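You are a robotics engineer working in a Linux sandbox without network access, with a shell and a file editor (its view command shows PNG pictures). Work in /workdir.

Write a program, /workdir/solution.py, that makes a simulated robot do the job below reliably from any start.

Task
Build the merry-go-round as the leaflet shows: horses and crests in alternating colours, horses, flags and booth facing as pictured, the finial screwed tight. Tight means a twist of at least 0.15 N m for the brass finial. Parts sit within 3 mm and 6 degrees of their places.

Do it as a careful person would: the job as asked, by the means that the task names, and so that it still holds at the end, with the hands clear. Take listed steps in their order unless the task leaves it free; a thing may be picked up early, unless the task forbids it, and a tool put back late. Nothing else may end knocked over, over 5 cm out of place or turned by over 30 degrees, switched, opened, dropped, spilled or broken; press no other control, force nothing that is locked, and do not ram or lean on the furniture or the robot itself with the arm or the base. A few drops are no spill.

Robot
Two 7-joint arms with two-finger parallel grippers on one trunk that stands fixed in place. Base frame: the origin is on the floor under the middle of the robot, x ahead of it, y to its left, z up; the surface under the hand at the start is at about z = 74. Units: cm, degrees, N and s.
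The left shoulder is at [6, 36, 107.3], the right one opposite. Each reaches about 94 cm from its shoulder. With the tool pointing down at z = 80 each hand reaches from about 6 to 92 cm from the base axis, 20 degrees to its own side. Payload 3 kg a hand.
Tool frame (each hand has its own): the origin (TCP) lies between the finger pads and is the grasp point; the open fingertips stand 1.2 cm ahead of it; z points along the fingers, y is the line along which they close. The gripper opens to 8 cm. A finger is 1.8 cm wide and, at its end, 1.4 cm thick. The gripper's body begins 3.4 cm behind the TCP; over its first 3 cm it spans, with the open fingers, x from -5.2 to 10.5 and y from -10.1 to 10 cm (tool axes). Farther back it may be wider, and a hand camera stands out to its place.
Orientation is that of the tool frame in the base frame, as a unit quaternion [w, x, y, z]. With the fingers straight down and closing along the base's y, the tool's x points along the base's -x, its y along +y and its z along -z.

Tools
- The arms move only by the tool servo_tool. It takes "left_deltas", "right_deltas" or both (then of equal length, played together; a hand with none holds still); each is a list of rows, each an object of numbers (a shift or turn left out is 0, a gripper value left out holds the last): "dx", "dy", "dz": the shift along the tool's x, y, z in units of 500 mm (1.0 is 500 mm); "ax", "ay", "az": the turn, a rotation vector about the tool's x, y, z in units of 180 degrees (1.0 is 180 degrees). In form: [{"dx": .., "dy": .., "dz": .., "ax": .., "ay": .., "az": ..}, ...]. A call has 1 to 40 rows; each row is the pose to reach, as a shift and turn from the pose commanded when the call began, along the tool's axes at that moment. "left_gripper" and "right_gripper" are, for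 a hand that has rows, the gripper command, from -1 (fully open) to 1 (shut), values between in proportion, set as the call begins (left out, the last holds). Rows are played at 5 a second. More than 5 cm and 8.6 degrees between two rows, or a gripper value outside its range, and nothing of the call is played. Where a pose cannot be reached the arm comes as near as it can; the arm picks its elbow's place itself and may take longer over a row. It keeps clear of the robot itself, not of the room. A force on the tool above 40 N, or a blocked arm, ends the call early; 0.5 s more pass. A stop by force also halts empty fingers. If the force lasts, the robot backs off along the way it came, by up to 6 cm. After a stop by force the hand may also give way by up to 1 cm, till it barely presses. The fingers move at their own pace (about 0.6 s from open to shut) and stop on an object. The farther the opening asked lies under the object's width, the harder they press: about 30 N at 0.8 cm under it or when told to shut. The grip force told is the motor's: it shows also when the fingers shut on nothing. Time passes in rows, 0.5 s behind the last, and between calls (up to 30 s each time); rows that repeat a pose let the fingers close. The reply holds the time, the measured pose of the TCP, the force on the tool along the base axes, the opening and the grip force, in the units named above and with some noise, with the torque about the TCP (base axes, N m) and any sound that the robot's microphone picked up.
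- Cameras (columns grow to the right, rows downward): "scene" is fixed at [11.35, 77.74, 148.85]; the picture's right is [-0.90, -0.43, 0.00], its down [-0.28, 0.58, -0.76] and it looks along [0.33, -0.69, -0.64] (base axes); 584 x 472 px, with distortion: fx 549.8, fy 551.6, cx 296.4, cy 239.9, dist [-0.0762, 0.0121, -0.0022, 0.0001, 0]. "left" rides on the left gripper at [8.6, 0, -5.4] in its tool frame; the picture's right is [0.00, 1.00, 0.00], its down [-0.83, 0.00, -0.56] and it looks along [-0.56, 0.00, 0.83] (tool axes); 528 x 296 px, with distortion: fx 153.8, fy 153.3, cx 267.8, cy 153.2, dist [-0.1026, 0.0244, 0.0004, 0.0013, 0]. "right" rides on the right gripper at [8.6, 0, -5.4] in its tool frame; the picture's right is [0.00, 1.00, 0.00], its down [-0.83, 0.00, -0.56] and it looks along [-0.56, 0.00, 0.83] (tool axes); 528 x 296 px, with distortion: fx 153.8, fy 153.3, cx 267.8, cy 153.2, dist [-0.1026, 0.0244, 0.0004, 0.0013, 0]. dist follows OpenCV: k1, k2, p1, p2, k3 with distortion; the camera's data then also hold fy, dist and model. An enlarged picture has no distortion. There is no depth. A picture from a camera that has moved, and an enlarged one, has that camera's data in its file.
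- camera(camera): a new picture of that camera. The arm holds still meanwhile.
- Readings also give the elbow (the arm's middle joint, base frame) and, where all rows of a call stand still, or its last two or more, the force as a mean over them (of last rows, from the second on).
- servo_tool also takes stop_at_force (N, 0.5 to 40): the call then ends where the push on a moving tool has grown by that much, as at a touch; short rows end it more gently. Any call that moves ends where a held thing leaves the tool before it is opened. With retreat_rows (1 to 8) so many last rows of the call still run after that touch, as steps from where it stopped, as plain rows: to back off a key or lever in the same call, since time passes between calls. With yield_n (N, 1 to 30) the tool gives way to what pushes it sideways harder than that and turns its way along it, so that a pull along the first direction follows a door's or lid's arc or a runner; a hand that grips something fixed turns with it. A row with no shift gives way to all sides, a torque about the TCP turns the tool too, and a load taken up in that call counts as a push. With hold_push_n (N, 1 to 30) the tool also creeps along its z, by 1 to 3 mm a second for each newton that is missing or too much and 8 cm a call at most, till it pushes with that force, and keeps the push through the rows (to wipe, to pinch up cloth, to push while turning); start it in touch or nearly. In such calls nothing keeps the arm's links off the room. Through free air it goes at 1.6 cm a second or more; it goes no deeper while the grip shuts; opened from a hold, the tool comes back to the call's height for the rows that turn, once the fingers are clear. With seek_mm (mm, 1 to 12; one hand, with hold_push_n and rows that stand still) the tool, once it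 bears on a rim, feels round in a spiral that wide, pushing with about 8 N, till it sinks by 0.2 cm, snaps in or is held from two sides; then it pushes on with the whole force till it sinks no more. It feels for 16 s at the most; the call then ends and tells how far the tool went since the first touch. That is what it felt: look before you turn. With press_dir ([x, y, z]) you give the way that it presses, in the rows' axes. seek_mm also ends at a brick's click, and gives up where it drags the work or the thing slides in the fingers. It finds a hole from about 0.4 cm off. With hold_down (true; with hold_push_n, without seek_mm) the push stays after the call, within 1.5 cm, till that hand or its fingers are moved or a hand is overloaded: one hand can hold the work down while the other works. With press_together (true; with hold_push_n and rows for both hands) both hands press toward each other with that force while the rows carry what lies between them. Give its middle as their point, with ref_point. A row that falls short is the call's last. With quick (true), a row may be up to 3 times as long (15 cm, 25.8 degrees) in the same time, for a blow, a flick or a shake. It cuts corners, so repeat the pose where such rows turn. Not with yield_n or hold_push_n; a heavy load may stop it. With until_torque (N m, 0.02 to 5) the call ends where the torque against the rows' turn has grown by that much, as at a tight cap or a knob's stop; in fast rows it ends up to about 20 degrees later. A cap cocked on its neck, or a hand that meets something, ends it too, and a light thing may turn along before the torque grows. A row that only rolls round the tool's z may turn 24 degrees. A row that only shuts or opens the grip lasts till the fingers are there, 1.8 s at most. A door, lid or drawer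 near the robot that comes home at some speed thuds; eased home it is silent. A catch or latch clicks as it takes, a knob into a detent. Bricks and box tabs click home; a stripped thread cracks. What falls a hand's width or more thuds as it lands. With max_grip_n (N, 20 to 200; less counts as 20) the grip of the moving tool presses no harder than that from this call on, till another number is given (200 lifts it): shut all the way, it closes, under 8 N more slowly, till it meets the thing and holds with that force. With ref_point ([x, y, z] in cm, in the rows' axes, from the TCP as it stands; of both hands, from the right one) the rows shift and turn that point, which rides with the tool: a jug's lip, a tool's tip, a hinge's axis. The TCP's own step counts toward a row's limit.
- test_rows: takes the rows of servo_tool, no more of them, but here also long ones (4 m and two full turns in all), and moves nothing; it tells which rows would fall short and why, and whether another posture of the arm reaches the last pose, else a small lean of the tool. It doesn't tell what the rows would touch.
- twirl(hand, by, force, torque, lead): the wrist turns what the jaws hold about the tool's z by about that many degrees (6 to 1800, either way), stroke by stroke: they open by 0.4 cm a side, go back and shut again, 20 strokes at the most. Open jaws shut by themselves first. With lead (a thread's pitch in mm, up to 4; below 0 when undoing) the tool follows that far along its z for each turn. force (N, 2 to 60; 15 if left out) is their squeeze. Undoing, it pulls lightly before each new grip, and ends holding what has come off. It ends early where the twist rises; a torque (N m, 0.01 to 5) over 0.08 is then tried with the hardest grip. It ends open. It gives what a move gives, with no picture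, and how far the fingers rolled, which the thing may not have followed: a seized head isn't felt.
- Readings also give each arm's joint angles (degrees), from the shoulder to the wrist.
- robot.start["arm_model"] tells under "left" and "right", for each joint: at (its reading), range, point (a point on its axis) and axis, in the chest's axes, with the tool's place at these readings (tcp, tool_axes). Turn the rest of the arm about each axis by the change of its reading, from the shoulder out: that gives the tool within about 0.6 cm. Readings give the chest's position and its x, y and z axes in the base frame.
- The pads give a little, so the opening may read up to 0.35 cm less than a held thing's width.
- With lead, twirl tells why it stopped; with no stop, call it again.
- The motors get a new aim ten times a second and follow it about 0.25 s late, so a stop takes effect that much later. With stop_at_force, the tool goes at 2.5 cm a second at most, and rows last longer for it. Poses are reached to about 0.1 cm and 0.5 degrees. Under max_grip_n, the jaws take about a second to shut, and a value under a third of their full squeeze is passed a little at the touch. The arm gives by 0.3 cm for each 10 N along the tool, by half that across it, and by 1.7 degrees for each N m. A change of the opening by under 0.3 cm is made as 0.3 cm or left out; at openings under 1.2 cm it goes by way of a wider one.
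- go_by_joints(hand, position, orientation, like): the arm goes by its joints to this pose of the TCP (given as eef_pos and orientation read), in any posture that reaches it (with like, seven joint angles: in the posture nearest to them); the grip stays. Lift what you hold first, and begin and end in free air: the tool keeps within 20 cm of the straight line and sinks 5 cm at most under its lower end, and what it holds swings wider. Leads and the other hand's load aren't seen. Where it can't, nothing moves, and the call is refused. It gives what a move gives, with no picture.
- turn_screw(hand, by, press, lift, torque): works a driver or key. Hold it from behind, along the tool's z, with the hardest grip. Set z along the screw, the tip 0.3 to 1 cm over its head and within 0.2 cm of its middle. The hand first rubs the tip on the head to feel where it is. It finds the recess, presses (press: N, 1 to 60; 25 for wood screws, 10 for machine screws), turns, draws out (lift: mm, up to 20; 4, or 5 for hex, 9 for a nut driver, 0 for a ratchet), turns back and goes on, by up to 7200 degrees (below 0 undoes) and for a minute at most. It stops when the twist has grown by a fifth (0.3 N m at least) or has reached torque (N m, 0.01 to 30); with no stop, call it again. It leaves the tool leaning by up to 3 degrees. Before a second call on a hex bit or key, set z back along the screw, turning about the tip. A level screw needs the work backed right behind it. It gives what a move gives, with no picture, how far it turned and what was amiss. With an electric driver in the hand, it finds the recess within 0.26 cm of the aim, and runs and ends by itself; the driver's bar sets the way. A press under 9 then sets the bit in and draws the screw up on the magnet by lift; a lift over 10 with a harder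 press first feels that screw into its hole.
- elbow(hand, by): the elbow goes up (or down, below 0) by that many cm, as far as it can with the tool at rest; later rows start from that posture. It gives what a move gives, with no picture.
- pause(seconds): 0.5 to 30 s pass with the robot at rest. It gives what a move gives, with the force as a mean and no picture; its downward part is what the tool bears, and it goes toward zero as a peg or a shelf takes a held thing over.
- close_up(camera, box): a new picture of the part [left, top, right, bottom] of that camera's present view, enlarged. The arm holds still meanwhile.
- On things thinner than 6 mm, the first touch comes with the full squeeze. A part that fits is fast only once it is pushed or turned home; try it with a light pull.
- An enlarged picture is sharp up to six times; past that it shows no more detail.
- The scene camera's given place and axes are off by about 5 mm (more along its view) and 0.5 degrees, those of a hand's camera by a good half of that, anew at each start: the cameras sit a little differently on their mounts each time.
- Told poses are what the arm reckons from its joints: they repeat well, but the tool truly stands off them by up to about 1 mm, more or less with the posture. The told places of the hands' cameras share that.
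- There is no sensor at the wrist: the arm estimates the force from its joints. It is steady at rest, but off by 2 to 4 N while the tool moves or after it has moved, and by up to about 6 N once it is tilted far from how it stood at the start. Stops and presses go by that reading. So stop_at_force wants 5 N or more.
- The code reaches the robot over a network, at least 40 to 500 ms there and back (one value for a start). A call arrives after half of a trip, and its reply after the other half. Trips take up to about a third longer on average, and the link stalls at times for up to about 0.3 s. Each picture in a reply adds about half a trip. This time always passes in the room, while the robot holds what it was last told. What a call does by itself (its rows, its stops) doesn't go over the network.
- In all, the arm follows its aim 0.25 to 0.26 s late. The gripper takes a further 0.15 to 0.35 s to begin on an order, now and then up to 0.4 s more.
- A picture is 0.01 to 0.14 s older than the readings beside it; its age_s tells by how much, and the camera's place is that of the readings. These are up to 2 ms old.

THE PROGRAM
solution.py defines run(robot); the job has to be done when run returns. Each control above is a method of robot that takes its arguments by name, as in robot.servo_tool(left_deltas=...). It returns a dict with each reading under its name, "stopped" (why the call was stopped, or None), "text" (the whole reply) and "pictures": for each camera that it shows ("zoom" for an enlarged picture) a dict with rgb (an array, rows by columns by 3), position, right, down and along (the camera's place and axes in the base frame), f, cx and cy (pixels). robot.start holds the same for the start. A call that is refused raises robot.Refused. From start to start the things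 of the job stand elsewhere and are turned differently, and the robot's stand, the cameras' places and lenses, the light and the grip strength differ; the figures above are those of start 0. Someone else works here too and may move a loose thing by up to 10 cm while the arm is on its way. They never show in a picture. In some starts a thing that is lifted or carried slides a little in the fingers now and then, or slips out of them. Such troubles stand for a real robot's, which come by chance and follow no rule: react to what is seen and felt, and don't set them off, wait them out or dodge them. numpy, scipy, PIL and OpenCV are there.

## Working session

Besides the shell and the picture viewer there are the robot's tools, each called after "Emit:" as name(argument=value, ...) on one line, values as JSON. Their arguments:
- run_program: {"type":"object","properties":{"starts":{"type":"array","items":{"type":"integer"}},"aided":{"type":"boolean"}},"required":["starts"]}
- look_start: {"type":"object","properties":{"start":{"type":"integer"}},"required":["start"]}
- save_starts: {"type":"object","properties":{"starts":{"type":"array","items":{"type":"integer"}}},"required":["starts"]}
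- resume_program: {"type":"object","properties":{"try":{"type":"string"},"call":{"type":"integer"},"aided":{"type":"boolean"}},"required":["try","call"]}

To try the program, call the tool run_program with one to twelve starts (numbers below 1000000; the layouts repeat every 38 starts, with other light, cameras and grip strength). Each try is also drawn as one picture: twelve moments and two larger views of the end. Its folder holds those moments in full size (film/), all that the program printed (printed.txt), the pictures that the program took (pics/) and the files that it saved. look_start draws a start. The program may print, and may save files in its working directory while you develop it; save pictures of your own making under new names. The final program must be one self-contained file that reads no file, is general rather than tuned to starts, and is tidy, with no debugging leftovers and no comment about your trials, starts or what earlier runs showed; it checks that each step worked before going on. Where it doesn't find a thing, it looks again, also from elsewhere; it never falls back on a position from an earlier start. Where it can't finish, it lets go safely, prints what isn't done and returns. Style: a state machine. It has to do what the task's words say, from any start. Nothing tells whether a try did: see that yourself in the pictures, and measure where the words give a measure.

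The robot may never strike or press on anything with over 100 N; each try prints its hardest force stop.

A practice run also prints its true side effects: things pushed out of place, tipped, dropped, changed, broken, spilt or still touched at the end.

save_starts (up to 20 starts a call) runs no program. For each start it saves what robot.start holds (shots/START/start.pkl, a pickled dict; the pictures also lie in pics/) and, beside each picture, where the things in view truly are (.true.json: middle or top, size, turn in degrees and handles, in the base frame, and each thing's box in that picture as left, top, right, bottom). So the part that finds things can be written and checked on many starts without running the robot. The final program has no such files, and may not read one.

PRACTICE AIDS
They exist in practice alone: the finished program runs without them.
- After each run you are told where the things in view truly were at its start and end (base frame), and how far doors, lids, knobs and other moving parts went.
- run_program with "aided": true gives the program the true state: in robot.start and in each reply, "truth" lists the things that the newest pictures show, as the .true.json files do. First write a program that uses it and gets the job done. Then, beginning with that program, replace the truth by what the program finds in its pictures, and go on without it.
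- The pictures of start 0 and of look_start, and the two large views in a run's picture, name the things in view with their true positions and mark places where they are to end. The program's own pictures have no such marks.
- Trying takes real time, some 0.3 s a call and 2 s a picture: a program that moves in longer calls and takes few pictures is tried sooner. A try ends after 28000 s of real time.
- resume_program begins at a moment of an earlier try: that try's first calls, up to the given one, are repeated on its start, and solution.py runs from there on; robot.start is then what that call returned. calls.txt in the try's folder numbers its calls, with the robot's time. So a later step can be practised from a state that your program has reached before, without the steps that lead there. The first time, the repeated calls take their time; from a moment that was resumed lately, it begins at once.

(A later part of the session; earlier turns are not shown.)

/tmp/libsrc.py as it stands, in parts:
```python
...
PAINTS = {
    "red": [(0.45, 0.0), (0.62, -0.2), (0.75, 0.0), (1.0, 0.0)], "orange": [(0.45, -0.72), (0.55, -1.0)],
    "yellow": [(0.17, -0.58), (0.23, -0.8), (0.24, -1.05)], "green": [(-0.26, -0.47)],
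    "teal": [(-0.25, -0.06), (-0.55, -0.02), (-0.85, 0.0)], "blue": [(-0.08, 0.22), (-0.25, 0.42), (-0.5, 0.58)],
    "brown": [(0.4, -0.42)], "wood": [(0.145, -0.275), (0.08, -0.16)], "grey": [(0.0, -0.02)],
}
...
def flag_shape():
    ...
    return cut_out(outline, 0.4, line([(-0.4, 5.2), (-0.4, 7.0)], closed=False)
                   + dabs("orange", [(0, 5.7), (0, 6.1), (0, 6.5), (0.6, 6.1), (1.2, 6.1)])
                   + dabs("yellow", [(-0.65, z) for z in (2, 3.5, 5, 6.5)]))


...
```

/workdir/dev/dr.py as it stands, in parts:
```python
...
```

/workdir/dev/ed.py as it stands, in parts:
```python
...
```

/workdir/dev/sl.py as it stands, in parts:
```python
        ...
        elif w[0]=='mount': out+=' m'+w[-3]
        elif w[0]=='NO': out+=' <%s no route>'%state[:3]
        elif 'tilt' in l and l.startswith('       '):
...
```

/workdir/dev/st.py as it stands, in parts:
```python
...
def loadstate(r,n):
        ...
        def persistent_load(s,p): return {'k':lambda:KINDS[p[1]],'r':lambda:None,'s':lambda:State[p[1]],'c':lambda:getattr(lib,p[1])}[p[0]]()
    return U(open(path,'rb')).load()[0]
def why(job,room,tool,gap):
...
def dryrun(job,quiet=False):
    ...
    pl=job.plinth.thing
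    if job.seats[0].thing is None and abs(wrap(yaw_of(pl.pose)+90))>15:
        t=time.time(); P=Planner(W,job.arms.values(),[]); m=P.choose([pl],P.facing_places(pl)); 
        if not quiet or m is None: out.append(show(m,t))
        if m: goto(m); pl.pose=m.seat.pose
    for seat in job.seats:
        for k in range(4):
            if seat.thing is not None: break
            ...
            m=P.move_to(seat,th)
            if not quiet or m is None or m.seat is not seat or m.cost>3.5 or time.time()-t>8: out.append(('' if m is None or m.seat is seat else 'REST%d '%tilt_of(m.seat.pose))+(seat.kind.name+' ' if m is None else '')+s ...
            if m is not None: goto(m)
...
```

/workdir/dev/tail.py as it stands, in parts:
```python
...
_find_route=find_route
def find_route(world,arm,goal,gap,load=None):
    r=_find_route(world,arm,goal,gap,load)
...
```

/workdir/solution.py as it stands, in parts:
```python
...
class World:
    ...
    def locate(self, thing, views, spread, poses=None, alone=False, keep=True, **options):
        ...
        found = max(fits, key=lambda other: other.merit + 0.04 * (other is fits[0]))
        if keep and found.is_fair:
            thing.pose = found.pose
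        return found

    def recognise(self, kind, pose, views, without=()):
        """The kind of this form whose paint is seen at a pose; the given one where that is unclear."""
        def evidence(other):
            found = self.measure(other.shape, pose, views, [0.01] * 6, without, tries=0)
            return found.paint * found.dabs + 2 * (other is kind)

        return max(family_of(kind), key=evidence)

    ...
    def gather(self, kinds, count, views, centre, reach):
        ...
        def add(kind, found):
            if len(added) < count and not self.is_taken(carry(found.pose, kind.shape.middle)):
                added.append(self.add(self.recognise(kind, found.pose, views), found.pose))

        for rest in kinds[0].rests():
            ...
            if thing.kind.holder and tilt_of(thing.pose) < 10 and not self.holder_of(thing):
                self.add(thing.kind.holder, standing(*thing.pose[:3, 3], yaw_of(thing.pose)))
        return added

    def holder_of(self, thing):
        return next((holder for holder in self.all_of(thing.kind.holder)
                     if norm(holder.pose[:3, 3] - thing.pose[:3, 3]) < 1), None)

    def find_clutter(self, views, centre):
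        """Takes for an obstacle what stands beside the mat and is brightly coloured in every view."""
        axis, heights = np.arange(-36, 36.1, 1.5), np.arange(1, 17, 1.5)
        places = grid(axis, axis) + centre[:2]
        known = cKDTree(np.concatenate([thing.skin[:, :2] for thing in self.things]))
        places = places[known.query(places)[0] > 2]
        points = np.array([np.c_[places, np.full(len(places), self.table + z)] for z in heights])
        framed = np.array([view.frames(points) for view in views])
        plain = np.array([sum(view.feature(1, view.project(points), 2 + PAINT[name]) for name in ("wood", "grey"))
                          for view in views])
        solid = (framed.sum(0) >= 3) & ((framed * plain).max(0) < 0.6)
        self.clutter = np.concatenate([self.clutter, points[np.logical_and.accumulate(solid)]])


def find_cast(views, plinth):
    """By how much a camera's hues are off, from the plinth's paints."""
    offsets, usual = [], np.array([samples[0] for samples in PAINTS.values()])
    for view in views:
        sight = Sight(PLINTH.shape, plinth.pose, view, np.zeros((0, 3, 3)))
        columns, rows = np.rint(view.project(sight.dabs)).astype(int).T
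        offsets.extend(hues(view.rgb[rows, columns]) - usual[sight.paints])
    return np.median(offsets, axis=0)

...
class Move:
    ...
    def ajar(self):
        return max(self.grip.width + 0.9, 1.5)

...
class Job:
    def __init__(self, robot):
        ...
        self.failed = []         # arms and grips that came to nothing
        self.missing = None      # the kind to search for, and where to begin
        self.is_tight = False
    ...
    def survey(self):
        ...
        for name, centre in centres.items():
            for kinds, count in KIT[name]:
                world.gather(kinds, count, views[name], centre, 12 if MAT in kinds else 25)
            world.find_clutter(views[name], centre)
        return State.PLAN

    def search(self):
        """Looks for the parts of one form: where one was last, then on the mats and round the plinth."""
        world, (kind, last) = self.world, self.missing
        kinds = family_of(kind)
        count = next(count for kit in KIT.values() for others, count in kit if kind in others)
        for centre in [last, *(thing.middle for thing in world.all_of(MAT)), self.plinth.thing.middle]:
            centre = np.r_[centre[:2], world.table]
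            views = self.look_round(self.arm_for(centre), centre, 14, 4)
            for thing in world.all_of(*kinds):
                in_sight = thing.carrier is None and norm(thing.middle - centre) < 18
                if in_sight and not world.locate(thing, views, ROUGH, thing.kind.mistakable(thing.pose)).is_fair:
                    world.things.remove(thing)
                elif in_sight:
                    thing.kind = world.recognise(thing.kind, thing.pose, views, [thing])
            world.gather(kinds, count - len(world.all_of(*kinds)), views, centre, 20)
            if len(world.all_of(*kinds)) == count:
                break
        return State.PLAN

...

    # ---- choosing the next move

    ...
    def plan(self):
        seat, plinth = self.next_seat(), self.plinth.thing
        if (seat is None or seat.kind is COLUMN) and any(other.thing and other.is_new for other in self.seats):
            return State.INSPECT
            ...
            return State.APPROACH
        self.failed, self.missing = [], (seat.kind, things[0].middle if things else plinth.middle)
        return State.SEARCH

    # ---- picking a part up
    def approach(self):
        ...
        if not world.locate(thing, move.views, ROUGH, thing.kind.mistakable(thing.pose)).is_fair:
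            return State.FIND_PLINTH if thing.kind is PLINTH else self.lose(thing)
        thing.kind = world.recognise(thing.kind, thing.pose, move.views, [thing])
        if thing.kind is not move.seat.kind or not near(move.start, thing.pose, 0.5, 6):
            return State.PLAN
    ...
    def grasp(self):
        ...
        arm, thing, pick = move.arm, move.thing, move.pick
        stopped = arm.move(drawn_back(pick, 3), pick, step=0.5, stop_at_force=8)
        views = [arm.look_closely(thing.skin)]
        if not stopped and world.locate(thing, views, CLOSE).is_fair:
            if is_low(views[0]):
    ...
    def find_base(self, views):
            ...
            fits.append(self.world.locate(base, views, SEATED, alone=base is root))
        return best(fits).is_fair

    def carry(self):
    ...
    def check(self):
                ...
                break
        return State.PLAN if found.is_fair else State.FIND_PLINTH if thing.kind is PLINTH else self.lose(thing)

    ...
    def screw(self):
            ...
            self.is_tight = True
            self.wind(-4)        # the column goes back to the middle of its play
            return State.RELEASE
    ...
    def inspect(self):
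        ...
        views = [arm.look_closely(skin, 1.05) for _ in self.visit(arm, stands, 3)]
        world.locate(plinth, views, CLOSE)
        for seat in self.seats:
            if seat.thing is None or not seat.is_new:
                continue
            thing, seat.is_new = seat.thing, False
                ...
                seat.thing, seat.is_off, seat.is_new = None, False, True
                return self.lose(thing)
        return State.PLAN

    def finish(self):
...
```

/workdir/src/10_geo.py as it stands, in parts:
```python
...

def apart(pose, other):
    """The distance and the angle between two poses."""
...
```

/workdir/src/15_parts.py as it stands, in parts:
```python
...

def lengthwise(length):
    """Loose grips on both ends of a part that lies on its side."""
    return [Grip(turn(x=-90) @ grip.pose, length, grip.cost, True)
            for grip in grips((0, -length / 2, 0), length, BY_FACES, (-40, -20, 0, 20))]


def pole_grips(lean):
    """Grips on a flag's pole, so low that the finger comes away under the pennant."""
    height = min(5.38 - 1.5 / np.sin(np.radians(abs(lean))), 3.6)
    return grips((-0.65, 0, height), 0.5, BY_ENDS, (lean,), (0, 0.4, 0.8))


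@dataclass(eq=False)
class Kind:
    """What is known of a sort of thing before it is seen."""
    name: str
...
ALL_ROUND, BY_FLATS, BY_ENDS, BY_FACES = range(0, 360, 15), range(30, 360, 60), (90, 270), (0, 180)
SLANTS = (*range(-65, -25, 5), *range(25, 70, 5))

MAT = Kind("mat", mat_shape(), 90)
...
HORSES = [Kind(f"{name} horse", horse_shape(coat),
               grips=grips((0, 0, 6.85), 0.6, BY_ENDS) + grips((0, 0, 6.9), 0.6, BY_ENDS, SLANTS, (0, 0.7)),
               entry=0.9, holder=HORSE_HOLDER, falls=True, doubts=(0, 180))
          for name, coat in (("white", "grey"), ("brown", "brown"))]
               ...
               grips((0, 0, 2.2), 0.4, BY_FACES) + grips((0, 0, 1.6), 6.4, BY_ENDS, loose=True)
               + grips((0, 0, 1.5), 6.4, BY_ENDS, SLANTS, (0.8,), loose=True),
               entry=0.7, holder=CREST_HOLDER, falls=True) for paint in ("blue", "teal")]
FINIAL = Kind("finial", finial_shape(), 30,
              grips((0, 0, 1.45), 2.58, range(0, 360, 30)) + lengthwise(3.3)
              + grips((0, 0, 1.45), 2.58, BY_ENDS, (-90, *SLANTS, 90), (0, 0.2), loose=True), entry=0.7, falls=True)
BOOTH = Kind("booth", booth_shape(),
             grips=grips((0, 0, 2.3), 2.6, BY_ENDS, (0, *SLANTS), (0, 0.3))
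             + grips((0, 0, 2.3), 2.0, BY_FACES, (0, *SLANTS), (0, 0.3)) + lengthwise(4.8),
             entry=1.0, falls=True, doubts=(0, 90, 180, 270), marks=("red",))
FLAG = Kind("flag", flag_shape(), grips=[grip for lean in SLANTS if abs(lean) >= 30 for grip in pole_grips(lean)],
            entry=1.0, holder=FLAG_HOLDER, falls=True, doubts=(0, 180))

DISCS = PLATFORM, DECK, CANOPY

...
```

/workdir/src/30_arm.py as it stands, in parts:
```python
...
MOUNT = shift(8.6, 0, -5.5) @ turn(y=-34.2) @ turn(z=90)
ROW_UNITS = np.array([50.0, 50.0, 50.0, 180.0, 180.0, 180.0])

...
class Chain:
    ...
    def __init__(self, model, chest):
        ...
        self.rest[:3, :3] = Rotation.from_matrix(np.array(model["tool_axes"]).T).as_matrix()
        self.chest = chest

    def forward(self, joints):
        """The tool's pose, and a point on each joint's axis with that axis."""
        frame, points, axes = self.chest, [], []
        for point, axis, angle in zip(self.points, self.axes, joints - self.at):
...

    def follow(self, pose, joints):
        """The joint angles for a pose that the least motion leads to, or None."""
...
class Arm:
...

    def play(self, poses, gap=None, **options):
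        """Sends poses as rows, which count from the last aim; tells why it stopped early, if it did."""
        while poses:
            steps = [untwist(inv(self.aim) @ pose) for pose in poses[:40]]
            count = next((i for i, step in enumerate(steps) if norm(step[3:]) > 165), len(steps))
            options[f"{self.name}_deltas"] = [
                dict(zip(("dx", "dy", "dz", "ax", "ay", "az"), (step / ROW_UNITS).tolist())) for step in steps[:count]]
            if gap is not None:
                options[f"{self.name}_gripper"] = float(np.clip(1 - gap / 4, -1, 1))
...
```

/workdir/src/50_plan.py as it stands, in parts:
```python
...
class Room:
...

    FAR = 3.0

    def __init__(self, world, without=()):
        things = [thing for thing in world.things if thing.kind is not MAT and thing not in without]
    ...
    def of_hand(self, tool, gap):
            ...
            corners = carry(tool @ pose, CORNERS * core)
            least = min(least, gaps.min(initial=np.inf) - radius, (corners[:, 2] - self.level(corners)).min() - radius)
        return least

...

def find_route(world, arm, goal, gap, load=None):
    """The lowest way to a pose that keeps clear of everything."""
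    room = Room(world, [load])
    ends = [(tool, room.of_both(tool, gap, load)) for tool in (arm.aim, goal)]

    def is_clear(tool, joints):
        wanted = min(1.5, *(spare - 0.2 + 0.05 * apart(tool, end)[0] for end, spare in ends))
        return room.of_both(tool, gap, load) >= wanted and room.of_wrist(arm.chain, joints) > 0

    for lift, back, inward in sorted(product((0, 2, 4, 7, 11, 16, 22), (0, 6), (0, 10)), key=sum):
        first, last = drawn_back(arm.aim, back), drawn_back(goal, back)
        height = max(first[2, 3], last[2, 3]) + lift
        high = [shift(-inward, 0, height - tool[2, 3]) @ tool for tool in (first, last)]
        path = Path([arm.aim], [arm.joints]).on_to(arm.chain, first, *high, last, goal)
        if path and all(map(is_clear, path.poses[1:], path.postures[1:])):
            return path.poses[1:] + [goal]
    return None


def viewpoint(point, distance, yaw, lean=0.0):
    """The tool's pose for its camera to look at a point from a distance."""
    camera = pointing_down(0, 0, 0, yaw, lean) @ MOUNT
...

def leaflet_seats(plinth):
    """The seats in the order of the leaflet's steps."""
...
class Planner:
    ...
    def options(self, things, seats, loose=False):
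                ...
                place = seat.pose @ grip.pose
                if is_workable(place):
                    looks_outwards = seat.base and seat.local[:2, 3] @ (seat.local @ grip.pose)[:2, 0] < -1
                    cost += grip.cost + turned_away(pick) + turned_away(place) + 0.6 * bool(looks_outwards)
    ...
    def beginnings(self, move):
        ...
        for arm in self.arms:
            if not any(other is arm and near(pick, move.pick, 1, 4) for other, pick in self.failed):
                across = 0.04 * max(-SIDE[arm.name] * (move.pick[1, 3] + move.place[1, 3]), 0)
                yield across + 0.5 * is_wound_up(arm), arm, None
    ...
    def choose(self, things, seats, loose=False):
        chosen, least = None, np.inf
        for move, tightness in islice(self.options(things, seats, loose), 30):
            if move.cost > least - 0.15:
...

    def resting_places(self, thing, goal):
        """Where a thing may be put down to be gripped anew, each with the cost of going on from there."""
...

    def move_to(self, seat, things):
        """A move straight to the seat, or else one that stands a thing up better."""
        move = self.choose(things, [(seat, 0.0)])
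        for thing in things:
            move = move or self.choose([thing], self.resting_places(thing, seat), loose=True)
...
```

```bash
cd /workdir/dev && cat > p7.py <<'E'
from p4 import *
r='026_start52'; job,seat=upto(r,'platform'); W=job.world; V=getviews(r)
vs=[asview(v) for n,v in V.items() if 16<n<30]; print([v.n for v in vs])
c=np.array([49.4,-38.3,W.table])
W.things=[t for t in W.things if t.kind not in (BOOTH,FINIAL)]
pk=sorted(W.paint_peaks(FLAG,FLAG.rests()[0],vs,c,25),key=lambda p:-p[0])
for s,p in pk[:9]:
    f=W.settle(FLAG,FLAG.rests()[0],p,vs); print('%.2f'%s,p,W.is_taken(p),'e %.2f p %.2f n %.0f m %.2f'%(f.edges,f.paint,f.support,f.merit),f.pose[:3,3],'%.0f'%yaw_of(f.pose))
f=W.all_of(FLAG)[0]; print(f.pose[:3,3]); g=W.measure(FLAG.shape,shift(-5.2)@f.pose,vs,(1,1,.2,1,1,5),tries=4); print(g.edges,g.paint,g.merit,g.pose[:3,3])
E
timeout 500 python p7.py
```

```text
[18, 19, 21, 22, 24, 25, 27, 28]
0.34 [ 42.2 -34.7] True e 0.44 p 0.32 n 229 m 0.58 [ 42.02 -34.55  74.55] -130
0.32 [ 41.88 -37.97] True e 0.33 p 0.65 n 134 m 0.60 [ 42.45 -37.71  74.68] -169
0.24 [ 55.94 -60.21] False e 0.29 p 0.21 n 285 m 0.38 [ 56.15 -59.63  73.93] 130
0.23 [ 42.53 -48.44] True e 0.68 p 0.24 n 214 m 0.78 [ 42.84 -48.25  74.6 ] -91
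0.21 [ 52.67 -63.16] False e 0.16 p 0.30 n 267 m 0.30 [ 53.78 -63.69  73.99] -171
[ 42.81 -48.22  74.61]
0.7338348997750691 0.10287197 0.7670913354472444 [ 37.78 -48.15  74.67]
```

```bash
cd /workdir/dev && cat > p8.py <<'E'
from p4 import *
import lib
for d in sorted(glob.glob('/workdir/runs/'+sys.argv[1]+'*')):
    r=d.split('/')[-1]; job,seat=upto(r,'platform'); W=job.world; V=getviews(r)
    vs=[asview(v) for n,v in V.items() if 16<n<44 and v['hand']=='right'][:8]
    c=np.r_[job.plinth.thing.middle[:2]+(-1,-30),W.table]; true=[t.middle for t in W.all_of(FLAG)]
    W.things=[t for t in W.things if t.kind not in (BOOTH,FINIAL,FLAG,FLAG_HOLDER)]
    pk=[p for p in sorted(W.paint_peaks(FLAG,FLAG.rests()[0],vs,c,25),key=lambda p:-p[0]) if not W.is_taken(p[1])]
    print(r[9:],[('*' if min(norm(t[:2]-p) for t in true)<1.5 else '')+'%.2f'%s for s,p in pk[:6]],end=' ')
    g=W.gather([FLAG],2,vs,c,25); print(['%.2f/%.2f'%(f.edges,f.paint) for f in (W.locate(t,vs,CLOSE) for t in g)])
E
export OMP_NUM_THREADS=1; timeout 500 python p8.py 026_start5 ; python - <<'E'
from ed import *
sub(10,'''(1.0, 0.0)], "orange": [(0.45, -0.72), (0.55, -1.0)],''','''(1.0, 0.0)],''')
sub(10,'''"brown": [(0.4, -0.42)], "wood"''','''"brown": [(0.4, -0.42), (0.45, -0.72), (0.55, -1.0)],
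    "wood"''')
sub(15,'dabs("orange"','dabs("brown"')
E
timeout 500 python p8.py 026_start5
```

```text
50 ['*0.51', '*0.35', '0.28', '0.20', '0.20', '0.19'] ['0.82/0.61', '0.81/0.43']
52 ['0.24', '*0.23', '0.21'] ['0.68/0.30']
54 ['*0.49', '*0.40', '0.19', '0.18', '0.16', '0.15'] ['0.76/0.59', '0.75/0.53']
57 ['*0.43', '*0.35', '0.18', '0.17', '0.17', '0.16'] ['0.78/0.46', '0.84/0.39']
59 ['*0.54', '*0.41', '0.17', '0.17', '0.16'] ['0.80/0.70', '0.84/0.54']
50 ['*0.61', '*0.42', '0.28', '0.20', '0.19', '0.19'] ['0.82/0.75', '0.85/0.50']
52 ['*0.35', '0.25', '0.23', '0.17'] ['0.68/0.49', '0.79/0.22']
54 ['*0.57', '*0.47', '0.20', '0.19', '0.18', '0.17'] ['0.76/0.75', '0.75/0.60']
57 ['*0.54', '*0.43', '0.20', '0.18', '0.18', '0.17'] ['0.79/0.59', '0.85/0.45']
59 ['*0.65', '*0.54', '0.19', '0.18', '0.17'] ['0.79/0.80', '0.83/0.69']
```

```bash
cd /workdir/dev && python - <<'E'
from ed import *
# ---- grips
sub(15,'''def lengthwise(length):
    """Loose grips on both ends of a part that lies on its side."""
    return [Grip(turn(x=-90) @ grip.pose, length, grip.cost, True)
            for grip in grips((0, -length / 2, 0), length, BY_FACES, (-40, -20, 0, 20))]
''','''def lengthwise(length):
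    """Loose grips on both ends of a part that lies on its side."""
    return [Grip(turn(x=-90) @ grip.pose, length, grip.cost, True)
            for grip in grips((0, -length / 2, 0), length, BY_FACES, (-40, -20, 0, 20), (0, 0.6))]


def by_edges(x, z, width, thickness, leans, loose=False):
    """Grips on a flat part that lies on its face, with the pads all but touching the table."""
    def offset(yaw, lean):
        reach = 0.45 * (1 + abs(np.cos(np.radians(lean))) + abs(np.sin(np.radians(lean))))
        return np.sign(lean * (yaw - 180)) * (reach + 0.05 - thickness / 2)

    return [Grip(pointing_down(x, offset(yaw, lean), z, yaw, lean) @ shift(z=-0.4), width, 3.0, loose)
            for yaw in BY_ENDS for lean in leans]
''')
sub(15,'''               grips=grips((0, 0, 6.85), 0.6, BY_ENDS) + grips((0, 0, 6.9), 0.6, BY_ENDS, SLANTS, (0, 0.7)),
''','''               grips=grips((0, 0, 6.85), 0.6, BY_ENDS) + grips((0, 0, 6.9), 0.6, BY_ENDS, SLANTS)
               + by_edges(0, 6.9, 0.6, 0.6, STEEP) + by_edges(0, 6.9, 0.6, 0.6, (-90, 90), loose=True),
''')
sub(15,'''               + grips((0, 0, 1.5), 6.4, BY_ENDS, SLANTS, (0.8,), loose=True),
''','''               + grips((0, 0, 1.5), 6.4, BY_ENDS, SLANTS, (0.8,), loose=True)
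               + by_edges(0, 1.7, 6.4, 0.4, (-90, *STEEP, 90), loose=True),
''')
sub(15,'''SLANTS = (*range(-65, -25, 5), *range(25, 70, 5))
''','''SLANTS, STEEP = (*range(-65, -25, 5), *range(25, 70, 5)), (-65, -60, 45, 50, 55, 60, 65)
''')
sub(15,'''             grips=grips((0, 0, 2.3), 2.6, BY_ENDS, (0, *SLANTS), (0, 0.3))
             + grips((0, 0, 2.3), 2.0, BY_FACES, (0, *SLANTS), (0, 0.3)) + lengthwise(4.8),
''','''             grips=[grip for width, yaws in ((2.6, BY_ENDS), (2.0, BY_FACES))
                    for grip in grips((0, 0, 2.3), width, yaws, (0, *SLANTS), (0, 0.3, 0.9))
                    + grips((0, 0, 2.3), width, yaws, (-90, 90), (0.2, 0.8), loose=True)] + lengthwise(4.8),
''')
sub(15,'''BY_ENDS, (-90, *SLANTS, 90), (0, 0.2), loose=True), entry=0.7, falls=True)''','''BY_ENDS, (-90, *SLANTS, 90), (0, 0.2, 0.7), loose=True),
              entry=0.7, falls=True)''')
sub(15,'''FLAG = Kind("flag", flag_shape(), grips=[grip for lean in SLANTS if abs(lean) >= 30 for grip in pole_grips(lean)],
''','''FLAG = Kind("flag", flag_shape(),
            grips=[grip for lean in SLANTS if abs(lean) >= 30 for grip in pole_grips(lean)]
            + by_edges(-0.65, 3.2, 0.5, 0.4, STEEP) + by_edges(-0.65, 3.2, 0.5, 0.4, (-90, 90), loose=True),
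''')
sub(15,"return grips((-0.65, 0, height), 0.5, BY_ENDS, (lean,), (0, 0.4, 0.8))","return grips((-0.65, 0, height), 0.5, BY_ENDS, (lean,), (0, 0.4))")
# ---- chain
sub(30,'''        self.chest = chest

''','''        self.chest = chest
        tool, points, _ = self.forward(self.at)
        self.shoulder, self.wrist = points[1], carry(inv(tool), points[4])

''')
sub(30,'''    def follow(self, pose, joints):''','''    def stretch(self, tool):
        """How far the wrist stands from the shoulder, at the least, for a pose of the tool."""
        x, y, z = carry(inv(tool), self.shoulder)
        return float(np.hypot(np.hypot(x, y) - norm(self.wrist[:2]), z - self.wrist[2]))

    def reaches(self, *tools):
        return max(map(self.stretch, tools)) < ARM_LENGTH

    def follow(self, pose, joints):''')
sub(30,'''ROW_UNITS = ''','''ARM_LENGTH = 71.8
ROW_UNITS = ''')
sub(30,'''    def play(self, poses, gap=None, **options):
        """Sends poses as rows, which count from the last aim; tells why it stopped early, if it did."""
        while poses:
            steps = [untwist(inv(self.aim) @ pose) for pose in poses[:40]]
            count = next((i for i, step in enumerate(steps) if norm(step[3:]) > 165), len(steps))
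            options[f"{self.name}_deltas"] = [
                dict(zip(("dx", "dy", "dz", "ax", "ay", "az"), (step / ROW_UNITS).tolist())) for step in steps[:count]]
''','''    def rows(self, poses):
        """Poses as the argument of a call; its rows count from the last aim."""
        steps = [untwist(inv(self.aim) @ pose) / ROW_UNITS for pose in poses]
        return {f"{self.name}_deltas": [dict(zip(("dx", "dy", "dz", "ax", "ay", "az"), s.tolist())) for s in steps]}

    def can_follow(self, poses):
        with suppress(self.robot.Refused):
            return "every row is in reach" in self.robot.test_rows(**self.rows(poses[::-1 - len(poses) // 40][::-1]))
        return False

    def play(self, poses, gap=None, **options):
        """Goes through poses; tells why it stopped early, if it did."""
        while poses:
            count = next((i for i, pose in enumerate(poses) if i == 40 or apart(self.aim, pose)[1] > 165), len(poses))
            options.update(self.rows(poses[:count]))
''')
# ---- room and routes
sub(50,'''            least = min(least, gaps.min(initial=np.inf) - radius, (corners[:, 2] - self.level(corners)).min() - radius)
''','''            above = (corners[:, 2] - self.level(corners)).min() + self.GRAZE
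            least = min(least, gaps.min(initial=np.inf) - radius, above - radius)
''')
sub(50,'''    FAR = 3.0
''','''    FAR = 3.0
    GRAZE = 0.2      # the hand may come so much nearer to the table than to a loose thing
''')
between_(50,'def find_route','def viewpoint','''def find_route(world, arm, goal, gap, load=None):
    """The lowest way to a pose that keeps clear of everything."""
    room = Room(world, [load])
    ends = [(tool, room.of_both(tool, gap, load)) for tool in (arm.aim, goal)]

    def is_clear(tool, joints):
        wanted = min(1.5, *(spare - 0.2 + 0.05 * apart(tool, end)[0] for end, spare in ends))
        return room.of_both(tool, gap, load) >= wanted and room.of_wrist(arm.chain, joints) > 0

    ways = product((0, 2, 4, 7, 11, 16, 22), (0, 6), (0, 4, -10)) if arm.chain.reaches(goal) else ()
    for lift, back, ahead in sorted(ways, key=lambda way: np.abs(way).sum()):
        first, last = drawn_back(arm.aim, back), drawn_back(goal, back)
        height = max(first[2, 3], last[2, 3]) + lift
        high = [shift(ahead, 0, height - tool[2, 3]) @ tool for tool in (first, last)]
        path = Path([arm.aim], [arm.joints]).on_to(arm.chain, first, *high, last, goal)
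        if path and all(map(is_clear, path.poses[1:], path.postures[1:])) and arm.can_follow(path.poses):
            return path.poses[1:] + [goal]
    return None


''')
sub(50,'''                if is_workable(place):
''','''                if is_workable(place) and any(arm.chain.reaches(pick, place) for arm in self.arms):
''')
sub(50,'''            if not any(other is arm and near(pick, move.pick, 1, 4) for other, pick in self.failed):
''','''            has_failed = any(other is arm and near(pick, move.pick, 1, 4) for other, pick in self.failed)
            if arm.chain.reaches(move.pick, move.place) and not has_failed:
''')
sub(50,"islice(self.options(things, seats, loose), 30)","islice(self.options(things, seats, loose), 60)")
between_(50,'    def resting_places','    def move_to','''    def onward(self, kind, pose, goal):
        """The cost of going on from a pose to a seat."""
        options = self.options([Thing(kind, pose)], [(goal, 0.0)])
        return next((move.cost + tightness for move, tightness in options), np.inf)

    def empty_holders(self, thing, goal):
        world, kind = self.world, thing.kind
        taken = [world.holder_of(other) for other in world.all_of(*family_of(kind))]
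        seats = [Seat(kind, local, Seat(holder.kind, holder.pose, thing=holder))
                 for holder in world.all_of(kind.holder) if holder not in taken for local in holder.kind.alike(np.eye(4))]
        return [(seat, self.onward(kind, seat.pose, goal)) for seat in seats]

    def free_places(self, thing):
        """Open places on the mats, each in a dozen turns."""
        room, steps = self.room_without(thing), np.arange(-9, 9.1, 3)
        places = np.concatenate([carry(mat.pose, grid(steps, steps, [MAT_HEIGHT])) for mat in self.world.all_of(MAT)])
        free = np.minimum(room.tree.query(places + (0, 0, 3))[0], 12)
        awkward = 0.1 * np.linalg.norm(places - thing.middle, axis=1) + 0.5 * np.maximum(52 - places[:, 0], 0)
        return [standing(*place, yaw) for place in places[np.argsort(awkward - free)[:2]] for yaw in range(0, 360, 30)]

    def resting_places(self, thing, goal):
        """Where a thing may be stood up to be gripped anew, each with the cost of going on from there."""
        if thing.kind.holder:
            seats = self.empty_holders(thing, goal)
        else:
            tilts, seats = [(0, 0), *(ring(10, 4) if lies(thing.pose) else ())], []
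            for upright in self.free_places(thing):
                cost = self.onward(thing.kind, upright, goal)
                seats += [(open_seat(thing.kind, upright, turn(*tilt, 0)), cost + 0.05 * norm(tilt)) for tilt in tilts]
        return [(seat, cost) for seat, cost in seats if cost < np.inf]

    def lying_places(self, thing):
        """Where a thing may be laid down again, best with its top towards the robot's middle."""
        seats = [open_seat(thing.kind, place, shift(*-thing.middle) @ thing.pose) for place in self.free_places(thing)]
        return [(seat, 2 * seat.pose[:2, 2] @ unit(seat.pose[:2, 3])) for seat in seats
                if not near(seat.pose, thing.pose, 5, 45)]

    def stretch(self, plinth_pose):
        """How far the arms must stretch to the back of a carousel that stands at a pose."""
        return max(arm.chain.stretch(pointing_down(*plinth_pose[:3, 3] + (7, 0, 20))) for arm in self.arms)

    def is_handy(self, plinth):
        return abs(wrap(yaw_of(plinth.pose) + 90)) < 15 and self.stretch(plinth.pose) < ARM_LENGTH - 3

    def handy_places(self, plinth):
        """Where the plinth may stand between the mats, in easy reach and with its front to the robot."""
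        room, seats = self.room_without(plinth), []
        foremost = max((mat.middle[0] - MAT_SIDE / 4 for mat in self.world.all_of(MAT)), default=plinth.middle[0])
        for offset in grid(np.arange(-10, 3, 2), np.arange(-6, 7, 2), (0,)):
            pose = standing(*(plinth.middle + offset), -90) @ shift(*-PLINTH.shape.middle)
            skin = carry(pose, PLINTH.shape.skin)
            spare = room.tree.query(skin)[0].min()
            on_table = plinth.middle[0] + offset[0] >= min(foremost, plinth.middle[0])
            if spare > 0.7 and on_table and np.all(self.world.level(skin) == self.world.table):
                cost = 0.1 * norm(offset) + 0.15 * max(6 - spare, 0) + 0.5 * max(self.stretch(pose) - ARM_LENGTH + 5, 0)
                seats.append((Seat(PLINTH, pose), cost))
        return seats

''')
between_(50,'    def move_to','        return move\n','''    def move_to(self, seat, things):
        """A move straight to the seat, or else one that stands a thing up better, or else turns it as it lies."""
        move = self.choose(things, [(seat, 0.0)])
        for thing in things:
            move = move or self.choose([thing], self.resting_places(thing, seat), loose=True)
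        for thing in things:
            if lies(thing.pose):
                move = move or self.choose([thing], self.lying_places(thing), loose=True)
''')
sub(50,'''def leaflet_seats(plinth):''','''def open_seat(kind, place, local):
    """A seat on a bare top, for a thing at a pose in the frame of that place."""
    pose = place @ local
    return Seat(kind, raised(pose, place[2, 3] - kind.shape.lowest(pose)), entry=0.0)


def leaflet_seats(plinth):''')
sub(10,'''def apart(pose, other):''','''def lies(pose):
    return tilt_of(pose) > 45


def apart(pose, other):''')
# ---- job
sub(60,'''        if seat is self.seats[0] and abs(wrap(yaw_of(plinth.pose) + 90)) > 15 and seat.attempts < 4:
            self.move = planner.choose([plinth], planner.facing_places(plinth))
''','''        if seat is self.seats[0] and seat.attempts < 3 and not planner.is_handy(plinth):
            self.move = planner.choose([plinth], planner.handy_places(plinth))
''')
sub(60,"[seat.pose if tilt_of(seat.pose) > 45 else upright]","[seat.pose if lies(seat.pose) else upright]")
E
python - <<'E'
s=open('/workdir/dev/st.py').read()
s=s.replace("""    if job.seats[0].thing is None and abs(wrap(yaw_of(pl.pose)+90))>15:
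        t=time.time(); P=Planner(W,job.arms.values(),[]); m=P.choose([pl],P.facing_places(pl)); 
        if not quiet or m is None: out.append(show(m,t))
        if m: goto(m); pl.pose=m.seat.pose""","""    P=Planner(W,job.arms.values(),[])
    if job.seats[0].thing is None and not P.is_handy(pl):
        t=time.time(); m=P.choose([pl],P.handy_places(pl)); 
        if not quiet or m is None or m.cost>4: out.append(show(m,t))
        if m: goto(m); o=pl.middle; pl.pose=m.seat.pose; out.append('by %s s%.0f'%((pl.middle-o)[:2].round().astype(int),P.stretch(pl.pose)))""")
s=s.replace("m.cost>3.5","m.cost>4.5")
s=s.replace("""    return U(open(path,'rb')).load()[0]""","""    job=U(open(path,'rb')).load()[0]
    for a in job.arms.values():
        tool,points,_=a.chain.forward(a.chain.at); a.chain.shoulder,a.chain.wrist=points[1],carry(inv(tool),points[4])
    return job""")
open('/workdir/dev/st.py','w').write(s)
E
export OMP_NUM_THREADS=1; (timeout 550 python dr.py 026_start4 025_start0 025_start3 > /tmp/o1 2>&1 &  timeout 550 python dr.py 026_start5 026_start6 025_start20 025_start7 > /tmp/o2 2>&1; wait); cat /tmp/o1 /tmp/o2 | cut -c1-600
```

```text
0 [49. -8.] 28s by [0 0] s59; flag r y3>0 l40>40 c4.7 8s
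3 [55.  2.] 26s REST87 finial r y73>73 l2>2 c-0.5 2s; REST10 finial r y-17>0 l28>50 c4.0 4s
40 [71.  4.] 71s by [-4 -4] s70; platform l y43>0 l1>0 c5.3 38s; REST0 teal crest r y-2>-1 l25>25 c4.4 0s; REST0 finial r y26>-90 l30>30 c3.3 5s; REST0 booth r y89>-90 l0>0 c3.7 14s
42 [65. -9.] 23s by [-8  0] s67; REST0 finial r y78>90 l48>40 c4.1 2s; REST0 booth r y81>-90 l30>30 c4.3 10s
43 [53.  2.] 53s by [0 0] s59; REST0 finial r y-73>60 l48>40 c3.9 3s; REST0 booth r@59 y12>-30 l28>60 c8.6 30s
46 [ 68. -11.] 24s by [-4  6] s70; REST0 booth r@-93 y-76>90 l28>60 c9.2 15s
47 [59.  5.] 16s by [0 0] s65; booth r y74>0 l26>25 c6.0 5s
48 [72. -5.] 55s by [-10   2] s67; REST10 finial r y39>0 l49>30 c4.0 2s; REST0 booth r y159>60 l48>40 c8.0 38s
20 [74.  6.] 12s by [-10  -4] s69
7 [59.  2.] 14s REST0 finial r y32>0 l30>30 c2.8 3s
50 [60. -5.] 24s by [0 2] s65; REST0 booth r@-7 y93>-30 l1>0 c3.9 10s
52 [50. -8.] 19s by [0 0] s61; REST0 finial r y33>60 l48>40 c3.7 3s; flag NONE 0s
54 [64. -3.] 23s by [-4 -2] s67; REST0 teal crest r y-0>1 l0>0 c2.1 0s; REST0 booth r@59 y-7>-90 l33>55 c6.1 13s
57 [66. -3.] 16s by [-4  2] s66; REST10 finial r y-112>90 l38>40 c5.1 3s
59 [62. -0.] 10s by [0 0] s66; finial NONE 0s
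60 [60.  4.] 20s by [0 0] s66; REST0 teal crest r y4>4 l0>0 c2.0 0s; REST0 finial r y-96>60 l48>40 c7.2 4s; REST0 booth r y94>-30 l0>0 c3.6 7s
```

```bash
cd /workdir/dev && python - <<'E'
from ed import *
sub(50,"return max(self.grip.width + 0.9, 1.5)","return max(self.grip.width + 0.9, 2.2)")
# ---- world
sub(40,'''        if keep and found.is_fair:
            thing.pose = found.pose
        return found
''','''        if keep and found.is_fair:
            thing.pose = found.pose if thing.carrier else self.laid_flat(thing.kind, found.pose)
        return found

    def laid_flat(self, kind, pose):
        """The exact pose of a flat part that is seen lying on the table or a mat; any other pose as it is."""
        middle, face = carry(pose, kind.shape.middle), pose[:3, 1] * np.sign(pose[2, 1])
        flat = shift(*middle) @ turn(*np.degrees(np.cross(face, (0, 0, 1)))) @ shift(*-middle) @ pose
        flat = raised(flat, float(self.level(middle)) - kind.shape.lowest(flat))
        return flat if kind.holder and lies(pose) and near(flat, pose, 0.4, 5) else pose
''')
sub(40,'''                added.append(self.add(self.recognise(kind, found.pose, views), found.pose))
''','''                added.append(self.add(self.recognise(kind, found.pose, views), self.laid_flat(kind, found.pose)))
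''')
sub(40,'''                self.add(thing.kind.holder, standing(*thing.pose[:3, 3], yaw_of(thing.pose)))
        return added
''','''                self.add(thing.kind.holder, standing(*thing.pose[:3, 3], yaw_of(thing.pose)))
        self.clutter = self.clutter[self.is_unexplained(self.clutter)]
        return added

    def lacks(self, kind):
        """How many things of a kind's form have not been found."""
        kinds, count = next(entry for kit in KIT.values() for entry in kit if kind in entry[0])
        return max(count - len(self.all_of(*kinds)), 0)

    def take_stock(self, kind, views, centre):
        """Renews what is known of the loose parts of a kind's form round a centre; tells whether all are there."""
        for thing in self.all_of(*family_of(kind)):
            if thing.carrier is None and norm(thing.middle - centre) < 18:
                if self.locate(thing, views, ROUGH, thing.kind.mistakable(thing.pose)).is_fair:
                    thing.kind = self.recognise(thing.kind, thing.pose, views, [thing])
                else:
                    self.things.remove(thing)
        self.gather(family_of(kind), self.lacks(kind), views, centre, 20)
        return not self.lacks(kind)

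    def find_again(self, thing, views):
        """Looks for a thing that has been pushed aside with all that rides on it."""
        starts = (shift(x, y) @ thing.pose for x, y in sorted(grid((0, -7, 7), (0, -7, 7)), key=norm))
        fits = (self.locate(thing, views, (3, 3, 0.1, 0.3, 0.3, 10), [pose], keep=False, tries=3) for pose in starts)
        found = next((found for found in fits if found.edges > 0.55), None)
        if found:
            thing.pose = found.pose
        return found is not None
''')
between_(40,'    def find_clutter','        points = np.array([np.c_[places','''    def is_unexplained(self, places):
        """Which places are well away from all known things."""
        known = np.concatenate([np.zeros((1, 2)), *(thing.skin[:, :2] for thing in self.things)])
        return cKDTree(known).query(places[:, :2])[0] > 2

    def find_clutter(self, views, centre, reach):
        """Takes for an obstacle what stands beside the mats and is brightly coloured in every view."""
        axis, heights = np.arange(-reach, reach + 0.1, 1.5), np.arange(1, 17, 1.5)
        places = grid(axis, axis) + centre[:2]
        places = places[self.is_unexplained(places)]
''')
# ---- job
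sub(60,"self.missing = None      # the kind to search for, and where to begin","self.missing = []        # the kinds to search for, each with the place to begin")
sub(60,'''            for kinds, count in KIT[name]:
                world.gather(kinds, count, views[name], centre, 12 if MAT in kinds else 25)
            world.find_clutter(views[name], centre)
''','''            for kinds, count in KIT[name]:
                if len(world.gather(kinds, count, views[name], centre, 12 if MAT in kinds else 25)) < count:
                    self.missing.append((kinds[0], centre))
            world.find_clutter(views[name], centre, 36)
''')
between_(60,'    def search(self)','    # ---- choosing the next','''    def search(self):
        """Looks for the parts of one form: where one was last, and from there on all over the table."""
        world, plinth, (kind, last) = self.world, self.plinth.thing, self.missing.pop(0)
        centres = sorted((plinth.middle + (-2, y, 0) for y in (0, 29, -29, 54, -54)), key=lambda other: norm(other - last))
        for x, y, _ in [last, *centres]:
            centre = np.array([x, y, world.table])
            views = self.look_round(self.arm_for(centre), centre, 14, 4)
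            if abs(y - plinth.middle[1]) > 45:
                world.find_clutter(views, centre, 18)
            if world.find_again(plinth, views) if kind is PLINTH else world.take_stock(kind, views, centre):
                break
        return State.PLAN

    def lose(self, thing):
        self.missing.append((thing.kind, thing.middle))
        return State.SEARCH

''')
sub(60,'''        seat, plinth = self.next_seat(), self.plinth.thing
''','''        if self.missing:
            return State.SEARCH
        seat, plinth = self.next_seat(), self.plinth.thing
''')
sub(60,'''        self.failed, self.missing = [], (seat.kind, things[0].middle if things else plinth.middle)
        return State.SEARCH
''','''        seat.attempts += 2
        self.failed, self.missing = [], [(seat.kind, things[0].middle if things else plinth.middle)]
        return State.SEARCH
''')
sub(60,'''            return State.FIND_PLINTH if thing.kind is PLINTH else self.lose(thing)
        thing.kind''','''            return self.lose(thing)
        thing.kind''')
sub(60,'''        stopped = arm.move(drawn_back(pick, 3), pick, step=0.5, stop_at_force=8)
        views = [arm.look_closely(thing.skin)]
        if not stopped and world''','''        arm.move(drawn_back(pick, 3), pick, step=0.5, stop_at_force=8)
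        views = [arm.look_closely(thing.skin)]
        if near(arm.pose, pick, 0.25, 2) and world''')
sub(60,'''        return best(fits).is_fair
''','''        if root.kind is PLINTH and not best(fits).is_fair and not self.missing:
            self.lose(root)
        return best(fits).is_fair
''')
sub(60,'''        return State.FIND_PLINTH if thing.kind is PLINTH else self.lose(thing)

    def release''','''        return self.lose(thing)

    def release''')
sub(60,"return State.PLAN if found.is_fair else State.FIND_PLINTH if thing.kind is PLINTH else self.lose(thing)","return State.PLAN if found.is_fair else self.lose(thing)")
sub(60,"self.wind(-4)        #","self.wind(-2.5)      #")
sub(60,'''        world.locate(plinth, views, CLOSE)
        for seat''','''        world.locate(plinth, views, CLOSE)
        for base in dict.fromkeys(seat.base.thing for seat in self.seats if seat.thing and seat.is_new):
            world.locate(base, views, SEATED, alone=base is plinth)
        for seat''')
E
cd /workdir; sed -i 's/^def find_route(world,arm,goal,gap,load=None):/_cf=Arm.can_follow\ndef can_follow(self,poses):\n    r=_cf(self,poses)\n    if not r: log("  CANT follow",len(poses))\n    return r\nArm.can_follow=can_follow\ndef find_route(world,arm,goal,gap,load=None):/' dev/tail.py
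sed -i "s/        elif w\[0\]=='NO'/        elif w[0]=='CANT': out+=' <cant>'\n        elif w[0]=='NO'/" dev/sl.py
echo "{'limit':3300}" > dev/cfg.txt; cat src/*.py dev/tail.py > solution.py; python -m pyflakes solution.py 2>/dev/null | head; python -c "import ast;ast.parse(open('solution.py').read())"; grep -n "test_rows" runs/02[0-5]*/calls.txt | head -3
```

```text
runs/022_start1/calls.txt:1:1 0.1 s test_rows
runs/022_start1/calls.txt:2:2 0.2 s test_rows
runs/022_start1/calls.txt:3:3 0.2 s test_rows
```

```bash
cd /workdir/dev && python - <<'E'
from ed import *
sub(40,'''        kinds, count = next(entry for kit in KIT.values() for entry in kit if kind in entry[0])
        return max(count - len(self.all_of(*kinds)), 0)
''','''        count = sum(count for kit in KIT.values() for kinds, count in kit if kind in kinds)
        return max(count - len(self.all_of(*family_of(kind))), 0)
''')
E
cd /workdir; echo "{'limit':4200}" > dev/cfg.txt; cat src/*.py dev/tail.py > solution.py
```

```text
(no output)
```

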